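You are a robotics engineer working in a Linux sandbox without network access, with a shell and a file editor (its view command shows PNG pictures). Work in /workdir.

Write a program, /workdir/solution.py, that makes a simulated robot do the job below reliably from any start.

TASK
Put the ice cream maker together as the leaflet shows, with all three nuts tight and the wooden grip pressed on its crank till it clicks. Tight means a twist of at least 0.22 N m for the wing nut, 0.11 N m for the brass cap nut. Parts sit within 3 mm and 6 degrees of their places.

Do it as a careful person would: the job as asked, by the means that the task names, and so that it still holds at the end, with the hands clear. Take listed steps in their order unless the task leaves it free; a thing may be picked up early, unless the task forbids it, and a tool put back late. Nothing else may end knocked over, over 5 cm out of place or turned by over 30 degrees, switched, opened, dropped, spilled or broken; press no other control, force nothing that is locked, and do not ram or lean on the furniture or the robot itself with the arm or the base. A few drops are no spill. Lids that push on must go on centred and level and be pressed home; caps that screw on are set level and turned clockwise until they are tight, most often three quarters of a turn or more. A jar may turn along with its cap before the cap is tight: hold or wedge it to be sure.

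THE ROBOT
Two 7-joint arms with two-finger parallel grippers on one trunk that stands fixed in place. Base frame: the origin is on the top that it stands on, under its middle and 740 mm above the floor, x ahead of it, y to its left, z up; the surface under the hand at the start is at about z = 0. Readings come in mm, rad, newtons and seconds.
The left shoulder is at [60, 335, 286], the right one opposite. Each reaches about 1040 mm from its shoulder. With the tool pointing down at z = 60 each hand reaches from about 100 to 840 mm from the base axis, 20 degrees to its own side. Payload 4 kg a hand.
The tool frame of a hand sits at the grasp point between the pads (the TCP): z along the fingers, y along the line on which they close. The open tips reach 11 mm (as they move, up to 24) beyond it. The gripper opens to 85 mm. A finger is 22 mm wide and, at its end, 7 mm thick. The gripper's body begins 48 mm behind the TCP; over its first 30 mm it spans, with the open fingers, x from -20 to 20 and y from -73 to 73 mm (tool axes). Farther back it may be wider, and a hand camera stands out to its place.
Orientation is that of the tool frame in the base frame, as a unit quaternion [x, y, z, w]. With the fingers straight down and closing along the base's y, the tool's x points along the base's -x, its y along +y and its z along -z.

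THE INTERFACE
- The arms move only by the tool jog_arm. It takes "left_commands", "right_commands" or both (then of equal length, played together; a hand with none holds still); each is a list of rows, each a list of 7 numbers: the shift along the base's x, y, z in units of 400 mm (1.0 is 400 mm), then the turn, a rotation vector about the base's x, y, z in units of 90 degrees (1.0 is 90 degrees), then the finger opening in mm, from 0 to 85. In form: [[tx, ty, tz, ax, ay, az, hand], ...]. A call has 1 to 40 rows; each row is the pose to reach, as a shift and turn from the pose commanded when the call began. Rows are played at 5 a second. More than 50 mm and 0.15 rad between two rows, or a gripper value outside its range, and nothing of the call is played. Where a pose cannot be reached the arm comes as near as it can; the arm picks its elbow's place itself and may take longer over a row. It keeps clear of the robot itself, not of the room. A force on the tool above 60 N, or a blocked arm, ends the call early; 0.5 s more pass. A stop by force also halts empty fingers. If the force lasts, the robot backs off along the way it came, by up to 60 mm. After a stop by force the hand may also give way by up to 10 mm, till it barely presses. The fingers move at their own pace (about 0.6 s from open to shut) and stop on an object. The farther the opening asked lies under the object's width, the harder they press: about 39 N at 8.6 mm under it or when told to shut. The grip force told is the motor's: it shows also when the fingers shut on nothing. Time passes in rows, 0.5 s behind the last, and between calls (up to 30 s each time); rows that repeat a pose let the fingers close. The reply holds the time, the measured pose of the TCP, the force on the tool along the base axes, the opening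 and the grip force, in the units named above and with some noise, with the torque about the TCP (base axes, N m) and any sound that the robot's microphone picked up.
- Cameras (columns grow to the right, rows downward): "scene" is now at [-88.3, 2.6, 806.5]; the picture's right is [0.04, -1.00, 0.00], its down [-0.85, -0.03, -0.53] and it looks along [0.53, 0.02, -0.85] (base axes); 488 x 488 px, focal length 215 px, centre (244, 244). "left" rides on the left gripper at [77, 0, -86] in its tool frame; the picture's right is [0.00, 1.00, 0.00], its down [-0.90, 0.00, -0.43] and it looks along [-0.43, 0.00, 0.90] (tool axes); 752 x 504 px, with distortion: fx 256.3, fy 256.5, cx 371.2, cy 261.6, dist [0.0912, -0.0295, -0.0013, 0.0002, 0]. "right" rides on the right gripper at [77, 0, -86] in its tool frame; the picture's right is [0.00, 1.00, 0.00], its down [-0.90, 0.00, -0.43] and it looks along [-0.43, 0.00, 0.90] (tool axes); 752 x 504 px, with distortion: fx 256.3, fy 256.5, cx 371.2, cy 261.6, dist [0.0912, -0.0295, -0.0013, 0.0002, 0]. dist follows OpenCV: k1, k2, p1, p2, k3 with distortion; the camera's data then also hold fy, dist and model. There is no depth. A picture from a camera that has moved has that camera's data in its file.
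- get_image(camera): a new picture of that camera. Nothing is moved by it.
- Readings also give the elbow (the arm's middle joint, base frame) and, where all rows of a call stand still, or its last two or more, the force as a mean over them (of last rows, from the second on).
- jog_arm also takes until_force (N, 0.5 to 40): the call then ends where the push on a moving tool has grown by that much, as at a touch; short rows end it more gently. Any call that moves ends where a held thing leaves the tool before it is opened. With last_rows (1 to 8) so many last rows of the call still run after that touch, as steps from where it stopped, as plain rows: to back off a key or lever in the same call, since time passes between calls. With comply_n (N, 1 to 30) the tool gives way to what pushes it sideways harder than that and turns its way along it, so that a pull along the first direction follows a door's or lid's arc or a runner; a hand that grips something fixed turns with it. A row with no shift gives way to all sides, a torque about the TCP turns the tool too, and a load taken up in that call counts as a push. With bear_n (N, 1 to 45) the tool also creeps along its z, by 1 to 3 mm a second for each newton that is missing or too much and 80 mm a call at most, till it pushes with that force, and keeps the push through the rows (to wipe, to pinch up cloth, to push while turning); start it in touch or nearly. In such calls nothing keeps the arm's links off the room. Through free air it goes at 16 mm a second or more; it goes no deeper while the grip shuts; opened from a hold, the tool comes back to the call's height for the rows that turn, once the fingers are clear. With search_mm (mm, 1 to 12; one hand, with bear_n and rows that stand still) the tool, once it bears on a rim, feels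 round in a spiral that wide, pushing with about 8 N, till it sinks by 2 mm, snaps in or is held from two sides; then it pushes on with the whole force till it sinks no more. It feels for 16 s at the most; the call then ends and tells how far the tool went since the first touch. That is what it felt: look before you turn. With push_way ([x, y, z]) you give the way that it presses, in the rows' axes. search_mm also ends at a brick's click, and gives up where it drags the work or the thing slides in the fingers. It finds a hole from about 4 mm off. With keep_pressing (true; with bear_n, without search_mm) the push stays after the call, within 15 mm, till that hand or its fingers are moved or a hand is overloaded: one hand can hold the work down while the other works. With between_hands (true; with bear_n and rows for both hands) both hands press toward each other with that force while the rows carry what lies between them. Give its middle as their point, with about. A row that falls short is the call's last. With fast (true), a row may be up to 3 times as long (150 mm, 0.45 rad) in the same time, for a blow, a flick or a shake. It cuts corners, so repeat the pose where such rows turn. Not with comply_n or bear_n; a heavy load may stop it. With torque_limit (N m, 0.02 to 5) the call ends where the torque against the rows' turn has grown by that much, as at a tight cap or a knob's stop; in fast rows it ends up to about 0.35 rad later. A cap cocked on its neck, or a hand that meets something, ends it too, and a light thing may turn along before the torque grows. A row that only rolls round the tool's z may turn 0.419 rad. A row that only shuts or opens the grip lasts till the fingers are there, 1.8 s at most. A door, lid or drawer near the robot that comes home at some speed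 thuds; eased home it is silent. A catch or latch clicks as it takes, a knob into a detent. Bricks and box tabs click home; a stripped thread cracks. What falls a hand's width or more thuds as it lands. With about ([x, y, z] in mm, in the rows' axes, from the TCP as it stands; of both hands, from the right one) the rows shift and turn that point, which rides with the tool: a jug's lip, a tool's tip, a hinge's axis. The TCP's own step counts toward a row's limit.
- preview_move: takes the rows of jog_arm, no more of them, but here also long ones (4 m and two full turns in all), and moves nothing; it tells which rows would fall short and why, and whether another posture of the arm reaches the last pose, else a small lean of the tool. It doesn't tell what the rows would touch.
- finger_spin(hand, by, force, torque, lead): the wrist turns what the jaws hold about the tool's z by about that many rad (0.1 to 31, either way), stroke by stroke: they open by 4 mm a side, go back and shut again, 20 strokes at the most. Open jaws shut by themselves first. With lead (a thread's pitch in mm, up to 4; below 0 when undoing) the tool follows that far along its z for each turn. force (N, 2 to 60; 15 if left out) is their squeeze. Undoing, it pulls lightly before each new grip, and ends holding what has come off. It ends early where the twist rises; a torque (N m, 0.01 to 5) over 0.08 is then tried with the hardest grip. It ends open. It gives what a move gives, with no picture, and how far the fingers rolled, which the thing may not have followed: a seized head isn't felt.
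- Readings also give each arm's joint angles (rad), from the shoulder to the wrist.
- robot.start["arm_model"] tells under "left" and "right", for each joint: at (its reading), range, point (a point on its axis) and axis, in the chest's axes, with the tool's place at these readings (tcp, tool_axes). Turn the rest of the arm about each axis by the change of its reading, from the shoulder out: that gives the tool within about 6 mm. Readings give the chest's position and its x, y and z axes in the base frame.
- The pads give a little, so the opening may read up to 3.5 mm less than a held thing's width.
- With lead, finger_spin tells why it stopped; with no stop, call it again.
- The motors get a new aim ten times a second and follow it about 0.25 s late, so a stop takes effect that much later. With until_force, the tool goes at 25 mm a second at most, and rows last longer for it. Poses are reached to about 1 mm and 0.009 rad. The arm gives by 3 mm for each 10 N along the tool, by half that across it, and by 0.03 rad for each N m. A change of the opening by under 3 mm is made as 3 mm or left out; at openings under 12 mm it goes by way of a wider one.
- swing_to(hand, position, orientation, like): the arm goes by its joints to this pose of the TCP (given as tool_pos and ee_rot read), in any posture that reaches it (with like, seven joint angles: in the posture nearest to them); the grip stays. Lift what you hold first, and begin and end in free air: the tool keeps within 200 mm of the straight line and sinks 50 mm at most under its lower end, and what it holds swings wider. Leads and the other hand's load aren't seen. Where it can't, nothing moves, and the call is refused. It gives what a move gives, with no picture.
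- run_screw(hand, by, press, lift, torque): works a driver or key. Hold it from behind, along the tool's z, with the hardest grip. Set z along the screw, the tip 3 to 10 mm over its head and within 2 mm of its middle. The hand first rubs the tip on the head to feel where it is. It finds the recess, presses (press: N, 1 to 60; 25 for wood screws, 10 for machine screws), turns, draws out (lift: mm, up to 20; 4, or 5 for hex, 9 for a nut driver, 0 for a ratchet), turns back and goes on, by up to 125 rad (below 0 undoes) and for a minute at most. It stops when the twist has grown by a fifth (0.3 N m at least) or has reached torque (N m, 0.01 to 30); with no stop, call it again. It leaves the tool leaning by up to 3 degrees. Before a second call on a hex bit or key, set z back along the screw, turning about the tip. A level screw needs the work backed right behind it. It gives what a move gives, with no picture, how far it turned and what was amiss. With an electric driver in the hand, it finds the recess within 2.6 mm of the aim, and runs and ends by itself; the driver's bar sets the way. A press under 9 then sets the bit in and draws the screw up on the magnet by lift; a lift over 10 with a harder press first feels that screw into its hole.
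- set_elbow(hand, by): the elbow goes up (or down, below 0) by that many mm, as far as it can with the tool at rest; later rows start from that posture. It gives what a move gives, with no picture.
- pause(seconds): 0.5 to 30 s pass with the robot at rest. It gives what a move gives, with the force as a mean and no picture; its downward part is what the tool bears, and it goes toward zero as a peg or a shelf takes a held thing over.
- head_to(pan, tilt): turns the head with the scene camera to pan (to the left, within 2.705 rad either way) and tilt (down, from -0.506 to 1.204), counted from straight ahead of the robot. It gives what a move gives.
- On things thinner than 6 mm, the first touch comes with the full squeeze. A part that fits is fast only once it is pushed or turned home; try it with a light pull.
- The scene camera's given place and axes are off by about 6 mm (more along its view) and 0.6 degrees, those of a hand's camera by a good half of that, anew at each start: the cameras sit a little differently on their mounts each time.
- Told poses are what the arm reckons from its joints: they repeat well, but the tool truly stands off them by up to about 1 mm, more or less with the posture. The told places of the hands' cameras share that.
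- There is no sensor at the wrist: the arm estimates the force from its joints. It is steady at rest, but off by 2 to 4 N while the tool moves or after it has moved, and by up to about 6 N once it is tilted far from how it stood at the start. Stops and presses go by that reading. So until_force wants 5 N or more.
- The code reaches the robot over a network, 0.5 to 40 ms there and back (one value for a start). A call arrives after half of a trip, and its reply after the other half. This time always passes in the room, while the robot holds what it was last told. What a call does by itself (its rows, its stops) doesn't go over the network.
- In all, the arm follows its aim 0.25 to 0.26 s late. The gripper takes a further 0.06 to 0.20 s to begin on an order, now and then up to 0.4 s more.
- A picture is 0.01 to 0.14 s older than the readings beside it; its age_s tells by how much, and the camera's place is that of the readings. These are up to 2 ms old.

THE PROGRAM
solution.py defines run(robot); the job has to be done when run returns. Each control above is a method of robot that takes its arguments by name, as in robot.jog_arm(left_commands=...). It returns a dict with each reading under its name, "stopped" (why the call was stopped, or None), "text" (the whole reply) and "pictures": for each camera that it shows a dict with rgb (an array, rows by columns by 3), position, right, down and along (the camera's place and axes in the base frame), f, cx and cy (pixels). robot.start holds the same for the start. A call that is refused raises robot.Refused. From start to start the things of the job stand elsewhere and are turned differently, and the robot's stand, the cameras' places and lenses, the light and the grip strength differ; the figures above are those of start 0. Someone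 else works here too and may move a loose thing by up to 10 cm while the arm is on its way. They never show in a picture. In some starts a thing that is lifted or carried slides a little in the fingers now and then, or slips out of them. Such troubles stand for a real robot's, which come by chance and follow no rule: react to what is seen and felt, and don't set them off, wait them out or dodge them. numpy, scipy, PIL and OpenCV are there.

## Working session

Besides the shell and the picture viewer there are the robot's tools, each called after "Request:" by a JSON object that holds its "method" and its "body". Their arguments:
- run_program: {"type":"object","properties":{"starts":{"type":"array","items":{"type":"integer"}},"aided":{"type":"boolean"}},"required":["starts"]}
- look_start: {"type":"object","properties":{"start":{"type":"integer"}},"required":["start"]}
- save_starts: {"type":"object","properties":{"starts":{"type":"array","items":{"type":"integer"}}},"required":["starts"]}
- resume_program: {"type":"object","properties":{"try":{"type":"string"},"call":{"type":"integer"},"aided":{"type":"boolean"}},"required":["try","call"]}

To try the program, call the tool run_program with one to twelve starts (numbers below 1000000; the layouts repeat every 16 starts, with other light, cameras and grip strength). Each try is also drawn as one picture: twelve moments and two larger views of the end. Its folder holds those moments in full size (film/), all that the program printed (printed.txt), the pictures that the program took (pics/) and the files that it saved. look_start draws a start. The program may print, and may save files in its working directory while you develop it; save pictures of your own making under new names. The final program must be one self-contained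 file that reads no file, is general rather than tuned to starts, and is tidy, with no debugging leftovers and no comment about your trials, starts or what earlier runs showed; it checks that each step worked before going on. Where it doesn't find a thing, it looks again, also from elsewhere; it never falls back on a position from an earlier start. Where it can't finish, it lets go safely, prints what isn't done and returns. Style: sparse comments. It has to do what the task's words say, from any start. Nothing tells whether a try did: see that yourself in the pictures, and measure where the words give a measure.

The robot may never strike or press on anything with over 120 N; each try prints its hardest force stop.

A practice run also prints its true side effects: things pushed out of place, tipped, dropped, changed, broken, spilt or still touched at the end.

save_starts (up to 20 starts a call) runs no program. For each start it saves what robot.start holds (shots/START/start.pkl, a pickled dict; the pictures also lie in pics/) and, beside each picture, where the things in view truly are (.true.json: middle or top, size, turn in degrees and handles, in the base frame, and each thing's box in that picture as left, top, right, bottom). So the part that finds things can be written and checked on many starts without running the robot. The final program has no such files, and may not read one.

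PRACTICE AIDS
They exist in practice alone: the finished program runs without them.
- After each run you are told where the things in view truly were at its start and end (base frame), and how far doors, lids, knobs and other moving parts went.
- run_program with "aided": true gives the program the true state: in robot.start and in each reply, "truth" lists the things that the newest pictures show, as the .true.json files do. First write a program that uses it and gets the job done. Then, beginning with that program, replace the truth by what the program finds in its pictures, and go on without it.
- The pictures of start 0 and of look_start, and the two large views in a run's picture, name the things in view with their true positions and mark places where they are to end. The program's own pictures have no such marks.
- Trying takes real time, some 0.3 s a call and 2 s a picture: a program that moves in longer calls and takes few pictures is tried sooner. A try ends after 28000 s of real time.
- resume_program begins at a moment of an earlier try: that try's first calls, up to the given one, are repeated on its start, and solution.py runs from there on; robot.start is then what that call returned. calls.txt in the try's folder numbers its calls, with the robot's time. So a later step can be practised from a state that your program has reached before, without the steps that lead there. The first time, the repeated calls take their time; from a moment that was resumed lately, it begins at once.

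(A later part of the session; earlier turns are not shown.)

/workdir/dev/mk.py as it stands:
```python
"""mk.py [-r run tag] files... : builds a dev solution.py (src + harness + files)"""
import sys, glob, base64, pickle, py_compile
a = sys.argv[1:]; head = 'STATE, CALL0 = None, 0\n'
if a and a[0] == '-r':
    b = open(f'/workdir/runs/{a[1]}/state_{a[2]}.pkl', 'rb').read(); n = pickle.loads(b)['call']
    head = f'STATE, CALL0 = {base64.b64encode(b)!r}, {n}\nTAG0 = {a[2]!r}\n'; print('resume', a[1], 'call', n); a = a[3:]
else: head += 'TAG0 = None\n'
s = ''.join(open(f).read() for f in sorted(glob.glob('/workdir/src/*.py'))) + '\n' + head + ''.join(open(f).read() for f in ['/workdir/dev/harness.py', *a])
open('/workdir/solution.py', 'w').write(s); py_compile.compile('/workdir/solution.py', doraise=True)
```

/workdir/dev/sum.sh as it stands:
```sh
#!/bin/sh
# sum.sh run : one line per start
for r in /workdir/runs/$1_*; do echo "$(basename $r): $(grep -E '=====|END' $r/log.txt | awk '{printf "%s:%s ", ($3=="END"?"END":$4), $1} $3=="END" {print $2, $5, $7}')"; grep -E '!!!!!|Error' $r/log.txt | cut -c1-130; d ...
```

```bash
cd /workdir && grep "leg\| up " runs/072_start276/log.txt | sed 's/np.float64//g' | cut -c1-210 | head -44
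```

```text
  7   24s leg [1.18, 0.68, -0.07, 1.04, 0.82, 1.43, -1.9] pred [1.18, 0.67, -0.07, 1.05, 0.83, 1.42, -1.91] [166.1 -90.2 615. ] ((0.7487457834939698), (0.0065166089046039275))
  8   25s leg [1.04, 0.63, -0.14, 0.96, 0.56, 1.45, -1.93] pred [1.04, 0.64, -0.15, 0.95, 0.57, 1.45, -1.93] [ 191.1 -119.   626. ] ((0.39079393306102195), (0.0016090164755634723))
  9   27s leg [0.87, 0.59, -0.22, 0.95, 0.29, 1.43, -1.99] pred [0.87, 0.59, -0.22, 0.95, 0.3, 1.43, -1.99] [ 215.8 -154.9  636. ] ((0.6986030347269093), (0.0038845814415001453))
 10   28s leg [0.68, 0.55, -0.29, 1.04, 0.02, 1.34, -2.04] pred [0.67, 0.55, -0.3, 1.04, 0.01, 1.34, -2.03] [ 231.9 -199.   647. ] ((0.7803009654905833), (0.00717865282263756))
 11   29s leg [0.45, 0.51, -0.38, 1.22, -0.3, 1.2, -2.0] pred [0.45, 0.51, -0.38, 1.22, -0.29, 1.2, -2.01] [ 245.  -245.9  654. ] ((1.1131591406277295), (0.006050211969495822))
 12   31s leg [0.67, 0.55, -0.29, 1.04, 0.0, 1.34, -2.02] pred [0.67, 0.55, -0.3, 1.04, 0.01, 1.34, -2.03] [ 234.1 -200.1  646. ] ((0.8158275916597745), (0.0021583837086522973))
 13   32s leg [0.87, 0.59, -0.2, 0.95, 0.28, 1.43, -1.99] pred [0.87, 0.59, -0.21, 0.95, 0.29, 1.43, -1.98] [ 214.1 -154.   635.9] ((0.7606309501536204), (0.004652649999157752))
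 14   33s leg [1.04, 0.64, -0.13, 0.95, 0.55, 1.45, -1.92] pred [1.05, 0.64, -0.13, 0.95, 0.55, 1.45, -1.92] [ 190.  -117.2  625. ] ((0.3748261326203449), (0.00652067847777393))
 15   35s leg [1.2, 0.67, -0.04, 1.05, 0.81, 1.41, -1.9] pred [1.19, 0.67, -0.05, 1.05, 0.81, 1.41, -1.9] [161.  -90.  615.8] ((0.734693064379945), (0.005507980979498607))
 16   36s leg [1.29, 0.7, 0.01, 1.22, 1.09, 1.35, -1.92] pred [1.31, 0.7, 0.05, 1.22, 1.07, 1.34, -1.92] [141.  -69.9 606. ] ((0.3699997624909624), (0.0019684942655765958))
 17   37s leg [1.18, 0.67, -0.06, 1.05, 0.82, 1.42, -1.91] pred [1.18, 0.67, -0.07, 1.05, 0.82, 1.42, -1.9] [164.  -91.2 616. ] ((0.5238683523360501), (0.007695404262681852))
 18   38s   up [1.18, 0.67, -0.06, 1.05, 0.82, 1.42, -1.91] [164.  -91.2 616. ] ((0.3513596694645919), (0.007162925009974176)) 0.8999999999999986 None time: 38.1 left_tool_pos: [299.9, 469.7, 419.9] left_ee_rot
 19   39s leg [1.04, 0.64, -0.14, 0.95, 0.56, 1.46, -1.93] pred [1.04, 0.64, -0.14, 0.95, 0.56, 1.46, -1.93] [ 189.8 -118.2  625.1] ((1.0890378358057424), (0.0032593917898288507))
 20   40s   up [1.04, 0.64, -0.14, 0.95, 0.56, 1.46, -1.92] [ 189.8 -118.2  625.1] ((0.7028083025174711), (0.0025139876340927883)) 0.8000000000000043 None time: 40.2 left_tool_pos: [299.9, 469.7, 419.9] left_ee
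 21   42s leg [0.87, 0.59, -0.21, 0.95, 0.29, 1.43, -1.98] pred [0.87, 0.59, -0.22, 0.94, 0.29, 1.43, -1.99] [ 214.9 -155.   636. ] ((0.633840962442626), (0.00402865548900733))
 22   42s   up [0.87, 0.59, -0.21, 0.95, 0.29, 1.43, -1.98] [ 214.9 -155.   636. ] ((0.8456144476510921), (0.004777038557882454)) 0.7999999999999972 None time: 42.3 left_tool_pos: [299.9, 469.8, 419.9] left_ee_
 23   44s leg [0.67, 0.55, -0.29, 1.04, 0.0, 1.34, -2.03] pred [0.67, 0.55, -0.29, 1.04, 0.01, 1.34, -2.03] [ 233.  -199.9  647.1] ((0.5510681987658019), (0.004251619422850357))
 24   45s   up [0.67, 0.55, -0.29, 1.04, 0.0, 1.34, -2.02] [ 233.  -198.8  647. ] ((0.3932033759282043), (0.0032302633998006936)) 0.8000000000000043 None time: 44.6 left_tool_pos: [299.9, 469.7, 419.9] left_ee_
 25   46s leg [0.47, 0.51, -0.36, 1.21, -0.3, 1.21, -2.01] pred [0.46, 0.51, -0.37, 1.22, -0.3, 1.2, -2.01] [ 243.  -243.9  655. ] ((0.22187563031454133), (0.009745172847245975))
 26   48s   up [0.68, 0.48, 0.01, 1.22, -0.5, 1.26, -1.88] [ 214.  -212.9  659.1] ((0.46556511530788064), (0.009084394198361328)) 1.5 None time: 47.5 left_tool_pos: [299.9, 469.8, 419.9] left_ee_rot: [-0.245, 0
 27   49s leg [0.85, 0.52, 0.07, 1.05, -0.21, 1.35, -1.9] pred [0.86, 0.53, 0.07, 1.05, -0.2, 1.36, -1.91] [ 203.  -174.1  649.9] ((0.42342460533945075), (0.00925412847880435))
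 28   50s   up [0.85, 0.52, 0.07, 1.05, -0.21, 1.35, -1.9] [ 203.  -175.   650.1] ((0.05066926306540562), (0.01153791742962855)) 0.8000000000000043 None time: 49.6 left_tool_pos: [299.8, 469.8, 419.9] left_ee_r
 29   51s leg [1.04, 0.59, 0.14, 0.94, 0.08, 1.42, -1.87] pred [1.04, 0.58, 0.14, 0.95, 0.08, 1.42, -1.87] [ 182.7 -131.9  636. ] ((0.3906888375470834), (0.00499850555651834))
 30   52s   up [1.04, 0.59, 0.14, 0.95, 0.08, 1.42, -1.87] [ 182.7 -131.9  636. ] ((0.4947787827606246), (0.00499850555651834)) 0.7999999999999972 None time: 51.8 left_tool_pos: [299.8, 469.8, 419.9] left_ee_ro
 31   53s leg [1.2, 0.63, 0.21, 0.96, 0.34, 1.41, -1.82] pred [1.2, 0.63, 0.21, 0.96, 0.34, 1.41, -1.82] [155.9 -99.9 625.1] ((0.4053051328255314), (0.004053450860066775))
 32   54s   up [1.2, 0.63, 0.21, 0.96, 0.34, 1.41, -1.82] [155.9 -99.9 625.1] ((0.6220243920966528), (0.004053450860066775)) 0.7999999999999972 None time: 53.9 left_tool_pos: [299.9, 469.8, 419.9] left_ee_rot: 
 33   55s leg [1.35, 0.67, 0.29, 1.07, 0.61, 1.32, -1.81] pred [1.35, 0.67, 0.29, 1.06, 0.6, 1.33, -1.8] [122. -74. 614.] ((0.6677860484563158), (0.009926752139297433))
 34   56s   up [1.35, 0.67, 0.29, 1.07, 0.61, 1.32, -1.81] [122. -74. 614.] ((0.6402847618888842), (0.009062334883488515)) 0.8999999999999986 None time: 56.1 left_tool_pos: [299.9, 469.8, 419.9] left_ee_rot: [-
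 35   57s leg [1.48, 0.72, 0.37, 1.22, 0.87, 1.23, -1.83] pred [1.48, 0.72, 0.37, 1.23, 0.87, 1.22, -1.83] [ 92.  -51.9 601.2] ((1.0133986013847842), (0.0029471876301474338))
 36   59s   up [1.34, 0.7, 0.12, 1.21, 1.03, 1.32, -1.9] [127.  -65.1 606.2] ((1.0855167139095816), (0.004683263146573793)) 1.3000000000000043 None time: 58.7 left_tool_pos: [299.8, 469.8, 419.9] left_ee_rot: [
 39   71s leg [1.16, 0.67, -0.1, 1.04, 0.84, 1.43, 1.24] pred [1.17, 0.67, -0.1, 1.05, 0.84, 1.43, 1.23] [169.2 -93.  615.9] ((1.1041421188653986), (0.008696315426702636))
 40   72s leg [1.03, 0.64, -0.18, 0.94, 0.59, 1.47, 1.2] pred [1.02, 0.64, -0.18, 0.95, 0.59, 1.47, 1.2] [ 194.9 -116.9  623. ] ((0.375638484886445), (0.005035638358483519))
 41   74s leg [0.85, 0.6, -0.26, 0.95, 0.32, 1.44, 1.14] pred [0.85, 0.6, -0.26, 0.94, 0.32, 1.44, 1.14] [ 219.2 -156.9  635.1] ((1.048160728797939), (0.00369115046604455))
 42   75s leg [0.64, 0.55, -0.35, 1.04, 0.04, 1.34, 1.09] pred [0.65, 0.55, -0.34, 1.04, 0.04, 1.34, 1.09] [ 238.9 -202.8  645. ] ((0.7327597855094092), (0.00631571902564555))
 43   76s leg [0.43, 0.51, -0.43, 1.21, -0.25, 1.19, 1.1] pred [0.43, 0.51, -0.44, 1.21, -0.26, 1.19, 1.11] [ 247.9 -250.2  654. ] ((0.1402379249805825), (0.0068712148382800795))
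 44   78s leg [0.64, 0.55, -0.35, 1.04, 0.05, 1.34, 1.09] pred [0.65, 0.55, -0.35, 1.04, 0.05, 1.34, 1.09] [ 238.  -202.8  645.9] ((0.1966538917688588), (0.0028659666819181545))
 45   79s leg [0.84, 0.6, -0.27, 0.95, 0.32, 1.44, 1.13] pred [0.85, 0.6, -0.27, 0.95, 0.33, 1.44, 1.13] [ 221.1 -158.   633.9] ((0.9403376677603964), (0.008422212571090219))
 46   80s leg [1.02, 0.64, -0.19, 0.95, 0.6, 1.47, 1.19] pred [1.02, 0.64, -0.19, 0.95, 0.6, 1.47, 1.19] [ 195.1 -119.   623.9] ((0.4086556236578951), (0.008452516747029211))
 47   82s leg [1.16, 0.67, -0.12, 1.06, 0.86, 1.43, 1.22] pred [1.16, 0.67, -0.11, 1.05, 0.85, 1.43, 1.22] [169.1 -94.1 615.9] ((1.3392604410117355), (0.004993277721583463))
 48   83s leg [1.27, 0.71, -0.03, 1.21, 1.12, 1.37, 1.2] pred [1.27, 0.71, -0.03, 1.21, 1.12, 1.37, 1.2] [147.  -71.1 605.9] ((0.9124467843254074), (0.004955660070999043))
 49   84s leg [1.15, 0.67, -0.12, 1.04, 0.85, 1.43, 1.23] pred [1.16, 0.67, -0.11, 1.05, 0.85, 1.43, 1.22] [170.9 -93.1 615.1] ((1.0038991135985182), (0.007917144092893005))
 50   85s   up [1.15, 0.67, -0.12, 1.04, 0.85, 1.43, 1.23] [170.9 -93.1 615.1] ((0.9019911473344789), (0.008272515041591532)) 0.7999999999999972 None time: 85.2 left_tool_pos: [299.9, 469.8, 419.9] left_ee_rot:
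 51   86s leg [1.02, 0.64, -0.19, 0.94, 0.6, 1.48, 1.18] pred [1.02, 0.64, -0.19, 0.95, 0.59, 1.46, 1.19] [ 196.  -117.9  623. ] ((0.7844070375357598), (0.01098427212185466))
 52   87s   up [1.02, 0.64, -0.19, 0.94, 0.6, 1.48, 1.18] [ 196.  -117.9  623. ] ((0.723905922029614), (0.01098427212185466)) 0.7999999999999972 None time: 87.3 left_tool_pos: [299.9, 469.7, 419.9] left_ee_rot:
```

```bash
cd /workdir && python3 dev/mk.py dev/job.py
```

```text
(no output)
```

Request:
{"method": "run_program", "body": {"starts": [276,1005,305,320,327,349]}}

```text
start 276: the program ran to its end; ended at 1948 s after 742 calls; force stops 0; side effects: none; picture: runs/073_start276/film.png
truly, at the start (base frame, mm): ice cream pail middle [265.0, -101.0, 104.0], turned -135.0 degrees; cream can middle [104.0, 156.0, 81.0], turned 143.0 degrees; dasher middle [74.0, 75.0, 36.0], turned -109.0 degrees; can lid middle [482.0, -261.0, 21.0], turned 93.0 degrees; cross frame middle [676.0, -249.0, 29.0], turned -134.0 degrees; crank arm middle [574.0, -166.0, 26.0], turned 131.0 degrees; wing nut middle [495.0, 147.0, 8.0], turned -106.0 degrees; wing nut middle [539.0, 37.0, 8.0], turned 132.0 degrees; brass cap nut middle [562.0, -73.0, 18.0], turned 166.0 degrees; crank grip middle [488.0, -43.0, 12.0], turned -89.0 degrees; ice cream parts board middle [592.0, -205.0, 9.0], turned 131.0 degrees; ice cream maker leaflet middle [376.0, -483.0, 133.0], turned 135.0 degrees; ice cream parts board middle [209.0, 180.0, 9.0], turned 135.0 degrees
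truly, at the end (base frame, mm): ice cream pail middle [266.0, -101.0, 104.0], turned -135.0 degrees; cream can middle [265.0, -100.0, 89.0], turned 39.0 degrees; can lid middle [265.0, -100.0, 166.0], turned 57.0 degrees; cross frame middle [266.0, -100.0, 192.0], turned 45.0 degrees; crank arm middle [242.0, -77.0, 222.0], turned 136.0 degrees; wing nut middle [189.0, -179.0, 205.0], turned -139.0 degrees; wing nut middle [343.0, -23.0, 205.0], turned 114.0 degrees; brass cap nut middle [265.0, -99.0, 226.0], turned -137.0 degrees; crank grip middle [217.0, -53.0, 237.0], turned 16.0 degrees; ice cream maker leaflet middle [376.0, -483.0, 133.0], turned 135.0 degrees
truly, parts that move: toaster browning dial turns from 0 (shut) to 250 (open) degrees: 100 at the start, 100 to 100 on the way, 100 at the end; toaster cancel button slides from 0 (shut) to 2 (open) mm: -0 at the start, -0 to -0 on the way, -0 at the end
The ice cream maker is put together.

start 1005: the program ran to its end; ended at 2463 s after 986 calls; force stops 0; side effects: none; picture: runs/073_start1005/film.png
truly, at the start (base frame, mm): ice cream pail middle [382.0, -99.0, 104.0], turned 135.0 degrees; cream can middle [247.0, 57.0, 81.0], turned -149.0 degrees; dasher middle [241.0, 417.0, 32.0], turned -19.0 degrees; can lid middle [576.0, -215.0, 21.0], turned 132.0 degrees; cross frame middle [727.0, -262.0, 29.0], turned -138.0 degrees; crank arm middle [669.0, -142.0, 26.0], turned 51.0 degrees; wing nut middle [542.0, 95.0, 8.0], turned -128.0 degrees; wing nut middle [623.0, -61.0, 9.0], turned -127.0 degrees; brass cap nut middle [428.0, 62.0, 10.0], turned -120.0 degrees; crank grip middle [642.0, -3.0, 12.0], turned -80.0 degrees; ice cream maker leaflet middle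 [401.0, -454.0, 133.0], turned 127.0 degrees; ice cream parts board middle [279.0, 180.0, 9.0], turned 135.0 degrees; ice cream parts board middle [669.0, -198.0, 9.0], turned 132.0 degrees
truly, at the end (base frame, mm): ice cream pail middle [382.0, -100.0, 104.0], turned 134.0 degrees; cream can middle [383.0, -101.0, 89.0], turned 92.0 degrees; can lid middle [382.0, -101.0, 166.0], turned -167.0 degrees; cross frame middle [382.0, -101.0, 192.0], turned -46.0 degrees; crank arm middle [408.0, -78.0, 221.0], turned 41.0 degrees; wing nut middle [459.0, -179.0, 205.0], turned 114.0 degrees; brass cap nut middle [383.0, -100.0, 226.0], turned -44.0 degrees; crank grip middle [433.0, -56.0, 237.0], turned -19.0 degrees; ice cream maker leaflet middle [401.0, -454.0, 133.0], turned 127.0 degrees
truly, parts that move: toaster browning dial turns from 0 (shut) to 250 (open) degrees: 100 at the start, 100 to 100 on the way, 100 at the end; toaster cancel button slides from 0 (shut) to 2 (open) mm: -0 at the start, -0 to -0 on the way, -0 at the end; toaster lever slides from 0 (shut) to 76 (open) mm: -0 at the start, -0 to -0 on the way, -0 at the end
Trouble in tightening wing nut 1: the wing nut slipped out of the fingers
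Trouble in tightening wing nut 1: the wing nut slipped out of the fingers
Trouble in tightening wing nut 1: the wing nut slipped out of the fingers
The ice cream maker is put together.

start 305: the program ran to its end; ended at 2297 s after 921 calls; force stops 0; side effects: none; picture: runs/073_start305/film.png
truly, at the start (base frame, mm): ice cream pail middle [346.0, -134.0, 104.0], turned 135.0 degrees; cream can middle [173.0, 32.0, 81.0], turned 9.0 degrees; dasher middle [325.0, -3.0, 32.0], turned -79.0 degrees; can lid middle [518.0, -281.0, 21.0], turned 36.0 degrees; cross frame middle [687.0, -298.0, 29.0], turned -135.0 degrees; crank arm middle [626.0, -250.0, 26.0], turned 131.0 degrees; wing nut middle [787.0, -281.0, 8.0], turned -107.0 degrees; wing nut middle [741.0, -185.0, 16.0], turned -128.0 degrees; brass cap nut middle [626.0, -94.0, 18.0], turned -150.0 degrees; crank grip middle [677.0, -52.0, 16.0], turned 21.0 degrees; ice cream maker leaflet middle [399.0, -529.0, 133.0], turned 136.0 degrees; ice cream parts board middle [244.0, 145.0, 9.0], turned 135.0 degrees; ice cream parts board middle [626.0, -237.0, 9.0], turned 135.0 degrees
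truly, at the end (base frame, mm): ice cream pail middle [345.0, -134.0, 104.0], turned 133.0 degrees; cream can middle [343.0, -134.0, 89.0], turned -38.0 degrees; can lid middle [344.0, -134.0, 166.0], turned 28.0 degrees; cross frame middle [345.0, -134.0, 192.0], turned -47.0 degrees; crank arm middle [369.0, -111.0, 221.0], turned 43.0 degrees; wing nut middle [420.0, -214.0, 205.0], turned -158.0 degrees; wing nut middle [270.0, -54.0, 205.0], turned -162.0 degrees; brass cap nut middle [346.0, -133.0, 226.0], turned 16.0 degrees; crank grip middle [394.0, -87.0, 236.0], turned -65.0 degrees; ice cream maker leaflet middle [399.0, -529.0, 133.0], turned 136.0 degrees
truly, parts that move: toaster browning dial turns from 0 (shut) to 250 (open) degrees: 100 at the start, 100 to 100 on the way, 100 at the end; toaster cancel button slides from 0 (shut) to 2 (open) mm: -0 at the start, -0 to -0 on the way, -0 at the end; toaster lever slides from 0 (shut) to 76 (open) mm: -0 at the start, -0 to -0 on the way, -0 at the end
Trouble in putting the can in: the can slipped out of the fingers
Trouble in tightening wing nut 2: the wing nut slipped out of the fingers
Trouble in pressing the grip on: the left hand did not get there (stopped in row 4 (left hand): the held thing left the tool; the commanded pose is now the measured one)
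Trouble in freeing the left hand: the grip slipped out of the fingers
The ice cream maker is put together.

start 320: the program ran to its end; ended at 2326 s after 950 calls; force stops 0; side effects: none; picture: runs/073_start320/film.png
truly, at the start (base frame, mm): ice cream pail middle [346.0, -64.0, 104.0], turned 135.0 degrees; cream can middle [153.0, 159.0, 81.0], turned 58.0 degrees; dasher middle [450.0, 117.0, 32.0], turned 95.0 degrees; can lid middle [511.0, -214.0, 21.0], turned 135.0 degrees; cross frame middle [664.0, -254.0, 29.0], turned -135.0 degrees; crank arm middle [582.0, -155.0, 26.0], turned 135.0 degrees; wing nut middle [779.0, -137.0, 9.0], turned -24.0 degrees; wing nut middle [764.0, -258.0, 8.0], turned 5.0 degrees; brass cap nut middle [533.0, 106.0, 10.0], turned -73.0 degrees; crank grip middle [621.0, 25.0, 12.0], turned 113.0 degrees; ice cream parts board middle [241.0, 205.0, 9.0], turned 134.0 degrees; ice cream maker leaflet middle [384.0, -449.0, 133.0], turned 122.0 degrees
truly, at the end (base frame, mm): ice cream pail middle [346.0, -64.0, 104.0], turned 133.0 degrees; cream can middle [345.0, -66.0, 89.0], turned 97.0 degrees; can lid middle [346.0, -65.0, 166.0], turned -47.0 degrees; cross frame middle [346.0, -65.0, 192.0], turned -47.0 degrees; crank arm middle [371.0, -42.0, 221.0], turned 41.0 degrees; wing nut middle [421.0, -145.0, 205.0], turned 155.0 degrees; wing nut middle [271.0, 16.0, 205.0], turned -176.0 degrees; brass cap nut middle [347.0, -64.0, 226.0], turned 75.0 degrees; crank grip middle [397.0, -20.0, 236.0], turned -35.0 degrees; ice cream maker leaflet middle [384.0, -449.0, 133.0], turned 122.0 degrees
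truly, parts that move: toaster browning dial turns from 0 (shut) to 250 (open) degrees: 100 at the start, 100 to 100 on the way, 100 at the end; toaster cancel button slides from 0 (shut) to 2 (open) mm: -0 at the start, -0 to -0 on the way, -0 at the end; toaster lever slides from 0 (shut) to 76 (open) mm: -0 at the start, -0 to -0 on the way, -0 at the end
Trouble in tightening wing nut 1: the wing nut slipped out of the fingers
Trouble in tightening wing nut 2: the right hand did not get there (stopped in row 4 (right hand): the held thing left the tool; the commanded pose is now the measured one)
Trouble in freeing the right hand: the wing nut slipped out of the fingers
The ice cream maker is put together.

start 327: the program ran to its end; ended at 2168 s after 833 calls; force stops 0; side effects: none; picture: runs/073_start327/film.png
truly, at the start (base frame, mm): ice cream pail middle [346.0, -64.0, 104.0], turned 135.0 degrees; cream can middle [206.0, 90.0, 81.0], turned -174.0 degrees; dasher middle [398.0, 63.0, 97.0], turned -52.0 degrees; can lid middle [548.0, -219.0, 21.0], turned 148.0 degrees; cross frame middle [710.0, -226.0, 29.0], turned -136.0 degrees; crank arm middle [651.0, -124.0, 26.0], turned -104.0 degrees; wing nut middle [604.0, 80.0, 8.0], turned 80.0 degrees; wing nut middle [512.0, 95.0, 8.0], turned 4.0 degrees; brass cap nut middle [717.0, -142.0, 18.0], turned 120.0 degrees; crank grip middle [594.0, 20.0, 12.0], turned -132.0 degrees; ice cream maker leaflet middle [394.0, -451.0, 133.0], turned 143.0 degrees; ice cream parts board middle [244.0, 216.0, 9.0], turned 135.0 degrees; ice cream parts board middle [650.0, -164.0, 9.0], turned 134.0 degrees
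truly, at the end (base frame, mm): ice cream pail middle [347.0, -63.0, 104.0], turned 134.0 degrees; cream can middle [347.0, -65.0, 89.0], turned 123.0 degrees; can lid middle [348.0, -64.0, 166.0], turned -61.0 degrees; cross frame middle [348.0, -64.0, 192.0], turned -46.0 degrees; crank arm middle [373.0, -41.0, 221.0], turned 42.0 degrees; wing nut middle [423.0, -143.0, 205.0], turned -51.0 degrees; wing nut middle [272.0, 16.0, 205.0], turned -69.0 degrees; brass cap nut middle [349.0, -63.0, 226.0], turned -89.0 degrees; crank grip middle [398.0, -18.0, 236.0], turned 8.0 degrees; ice cream maker leaflet middle [394.0, -451.0, 133.0], turned 143.0 degrees
truly, parts that move: toaster browning dial turns from 0 (shut) to 250 (open) degrees: 100 at the start, 100 to 100 on the way, 100 at the end; toaster cancel button slides from 0 (shut) to 2 (open) mm: -0 at the start, -0 to -0 on the way, -0 at the end; toaster lever slides from 0 (shut) to 76 (open) mm: -0 at the start, -0 to -0 on the way, -0 at the end
The ice cream maker is put together.

start 349: the program ran to its end; ended at 1929 s after 737 calls; force stops 0; side effects: none; picture: runs/073_start349/film.png
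truly, at the start (base frame, mm): ice cream pail middle [382.0, -99.0, 104.0], turned 135.0 degrees; cream can middle [247.0, 57.0, 81.0], turned -149.0 degrees; dasher middle [241.0, 417.0, 32.0], turned -19.0 degrees; can lid middle [576.0, -215.0, 21.0], turned 132.0 degrees; cross frame middle [727.0, -262.0, 29.0], turned -138.0 degrees; crank arm middle [669.0, -142.0, 26.0], turned 51.0 degrees; wing nut middle [542.0, 95.0, 8.0], turned -128.0 degrees; wing nut middle [623.0, -61.0, 9.0], turned -127.0 degrees; brass cap nut middle [428.0, 62.0, 10.0], turned -120.0 degrees; crank grip middle [642.0, -3.0, 12.0], turned -80.0 degrees; ice cream parts board middle [279.0, 180.0, 9.0], turned 135.0 degrees; ice cream maker leaflet middle [401.0, -454.0, 133.0], turned 127.0 degrees; ice cream parts board middle [669.0, -198.0, 9.0], turned 132.0 degrees
truly, at the end (base frame, mm): ice cream pail middle [382.0, -99.0, 104.0], turned 134.0 degrees; cream can middle [381.0, -100.0, 89.0], turned 132.0 degrees; can lid middle [381.0, -99.0, 166.0], turned 149.0 degrees; cross frame middle [381.0, -98.0, 192.0], turned -45.0 degrees; crank arm middle [406.0, -76.0, 221.0], turned 44.0 degrees; wing nut middle [305.0, -20.0, 205.0], turned -53.0 degrees; wing nut middle [459.0, -178.0, 205.0], turned -100.0 degrees; brass cap nut middle [382.0, -98.0, 226.0], turned 33.0 degrees; crank grip middle [431.0, -52.0, 236.0], turned 139.0 degrees; ice cream maker leaflet middle [401.0, -454.0, 133.0], turned 127.0 degrees
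truly, parts that move: toaster browning dial turns from 0 (shut) to 250 (open) degrees: 100 at the start, 100 to 100 on the way, 100 at the end; toaster cancel button slides from 0 (shut) to 2 (open) mm: -0 at the start, -0 to -0 on the way, -0 at the end; toaster lever slides from 0 (shut) to 76 (open) mm: -0 at the start, -0 to -0 on the way, -0 at the end
The ice cream maker is put together.
```

```bash
cd /workdir; grep -c "leant on\|hardest press" runs/073_start*/log.txt; grep -h "NEAR" runs/073_start*/log.txt | cut -c1-170 | head -30; sh dev/sum.sh 073 | cut -c1-220 | head -70
```

```text
runs/073_start1005/log.txt:0
runs/073_start276/log.txt:0
runs/073_start305/log.txt:0
runs/073_start320/log.txt:0
runs/073_start327/log.txt:0
runs/073_start349/log.txt:0
315  736s NEAR right swing_to gap 34 [0.49, 1.19, -0.0, 0.68, -0.43, 1.58, -0.91] [407.1, -151.0, 443.0] [531.1, 69.0, 82.7]
318  738s NEAR right jog_arm gap 36 [0.51, 1.18, -0.0, 0.82, -0.44, 1.45, -0.9] [401.7, -144.1, 446.0] [511.9, 76.0, 47.7]
321  741s NEAR right jog_arm gap 34 [0.52, 1.2, -0.01, 0.85, -0.44, 1.4, -0.88] [401.8, -138.1, 439.0] [501.9, 83.0, 27.1]
323  744s NEAR right jog_arm gap 41 [0.53, 1.14, -0.01, 0.83, -0.43, 1.47, -0.91] [393.2, -143.0, 463.1] [501.8, 82.6, 71.2]
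571 1338s NEAR right jog_arm gap 44 [0.21, 1.11, -0.32, 1.32, -0.66, 0.78, -1.16] [428.0, -256.1, 476.2] [546.0, 86.6, 26.1]
168  379s NEAR right jog_arm gap 45 [0.1, 0.89, 0.01, 1.25, -0.1, 0.92, -2.37] [387.1, -302.9, 549.0] [672.5, -251.8, 70.5]
169  382s NEAR right jog_arm gap 41 [0.1, 0.93, 0.02, 1.26, -0.11, 0.87, -2.37] [396.8, -300.9, 536.2] [674.6, -249.7, 46.1]
200  436s NEAR right swing_to gap 33 [0.43, 1.14, -0.02, 0.76, -0.41, 1.56, -0.9] [410.0, -174.0, 459.9] [541.3, 37.4, 90.3]
372  876s NEAR right jog_arm gap 31 [0.07, 1.06, -0.81, 1.35, 0.21, 0.89, -1.72] [424.2, -310.0, 496.0] [492.7, 61.5, 80.3]
373  879s NEAR right set_elbow gap 48 [0.48, 0.89, 0.02, 1.38, -0.65, 1.0, -1.12] [352.2, -183.1, 551.1] [492.6, 61.5, 80.3]
377  883s NEAR right jog_arm gap 45 [0.48, 0.96, 0.01, 1.38, -0.66, 0.94, -1.08] [368.0, -178.1, 529.1] [493.4, 61.7, 40.6]
378  885s NEAR right jog_arm gap 44 [0.47, 0.97, 0.0, 1.38, -0.66, 0.93, -1.06] [372.0, -177.1, 521.9] [492.4, 61.5, 30.3]
387  911s NEAR right swing_to gap 41 [0.52, 1.05, -0.0, 0.96, -0.45, 1.43, -0.91] [379.1, -153.0, 495.0] [488.1, 74.2, 93.6]
541 1380s NEAR right swing_to gap 32 [0.28, 1.08, 0.0, 0.9, -0.37, 1.55, -0.72] [417.1, -233.1, 485.9] [560.1, -71.1, 93.8]
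545 1387s NEAR right jog_arm gap 36 [0.28, 1.02, 0.0, 0.85, -0.36, 1.64, -0.76] [405.9, -235.9, 506.1] [559.7, -69.6, 144.9]
624 1742s NEAR right swing_to gap 43 [0.35, 0.94, 0.0, 1.2, -0.4, 1.38, -0.72] [381.8, -219.9, 534.1] [494.4, -45.3, 97.3]
660 1807s NEAR right swing_to gap 42 [0.07, 0.92, 0.01, 1.15, -0.29, 1.52, -0.49] [396.1, -311.9, 538.9] [536.2, -213.2, 118.0]
268  597s NEAR right swing_to gap 38 [-0.11, 1.17, 0.01, 0.59, -0.36, 1.33, 1.47] [445.0, -378.0, 449.1] [783.2, -306.7, 97.0]
271  599s NEAR right jog_arm gap 33 [-0.09, 1.22, 0.01, 0.61, -0.36, 1.26, 1.47] [452.9, -371.7, 430.0] [787.4, -293.1, 59.8]
274  602s NEAR right jog_arm gap 28 [-0.09, 1.26, -0.0, 0.59, -0.37, 1.24, 1.48] [459.0, -370.2, 413.0] [790.2, -285.8, 34.9]
276  605s NEAR right jog_arm gap 32 [-0.09, 1.24, -0.0, 0.57, -0.36, 1.28, 1.47] [455.9, -370.1, 423.1] [790.4, -286.0, 57.8]
277  607s NEAR right jog_arm gap 42 [-0.12, 1.14, -0.01, 0.7, -0.36, 1.26, 1.5] [439.0, -380.9, 460.2] [771.0, -304.3, 85.6]
476 1095s NEAR right jog_arm gap 36 [-0.48, 1.19, -0.83, 1.25, -0.04, 0.75, -1.67] [401.1, -516.9, 446.8] [705.1, -182.4, 84.1]
477 1098s NEAR right set_elbow gap 53 [-0.25, 1.04, -0.28, 1.27, -0.73, 0.88, -1.24] [408.9, -424.8, 501.9] [705.1, -181.9, 84.5]
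222  504s NEAR right jog_arm gap 44 [0.37, 1.09, -0.01, 0.9, 0.32, 0.93, -0.96] [410.1, -197.9, 479.0] [769.8, -129.2, 59.7]
225  508s NEAR right jog_arm gap 38 [0.37, 1.14, -0.0, 0.88, 0.32, 0.9, -0.96] [418.0, -197.9, 462.9] [776.6, -131.6, 35.2]
227  510s NEAR right jog_arm gap 42 [0.36, 1.11, -0.01, 0.87, 0.32, 0.94, -0.94] [413.9, -200.1, 473.0] [776.8, -131.6, 57.9]
321  700s NEAR right jog_arm gap 44 [0.18, 1.12, -0.52, 0.95, 0.51, 1.19, 2.53] [431.8, -267.1, 472.2] [659.7, -89.8, 45.4]
322  702s NEAR right jog_arm gap 43 [0.18, 1.13, -0.52, 0.96, 0.51, 1.17, 2.52] [434.0, -266.8, 467.2] [659.8, -90.4, 35.7]
325  715s NEAR right swing_to gap 43 [0.36, 1.1, 0.01, 0.71, -0.07, 1.49, -0.34] [413.0, -204.2, 476.9] [644.6, -92.8, 97.3]
073_start1005: 0:0 1:33 2:68 3:111 4:156 5:194 6:541 7:768 8:811 9:889 10:979 END:986 2463s 225 588
220  476s !!!!! TROUBLE the wing nut slipped out of the fingers
272  611s !!!!! TROUBLE the wing nut slipped out of the fingers
325  745s !!!!! TROUBLE the wing nut slipped out of the fingers
073_start276: 0:0 1:34 2:66 3:112 4:154 5:192 6:342 7:487 8:533 9:614 10:700 END:742 1948s 122 820
073_start305: 0:0 1:33 2:118 3:169 4:215 5:255 6:445 7:613 8:657 9:733 10:914 END:921 2297s 183 612
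 52  167s !!!!! TROUBLE the can slipped out of the fingers
479 1098s !!!!! TROUBLE the wing nut slipped out of the fingers
762 1943s !!!!! TROUBLE the left hand did not get there (stopped in row 4 (left hand): the held thing left the tool; the commanded
073_start320: 0:0 1:33 2:67 3:116 4:165 5:206 6:469 7:724 8:769 9:852 10:942 END:949 2326s 168 555
260  556s !!!!! TROUBLE the wing nut slipped out of the fingers
523 1185s !!!!! TROUBLE the right hand did not get there (stopped in row 4 (right hand): the held thing left the tool; the command
073_start327: 0:0 1:33 2:66 3:144 4:193 5:228 6:404 7:595 8:662 9:738 10:826 END:833 2168s 157 617
073_start349: 0:0 1:33 2:69 3:111 4:178 5:215 6:358 7:518 8:561 9:639 10:730 END:737 1930s 136 679
```

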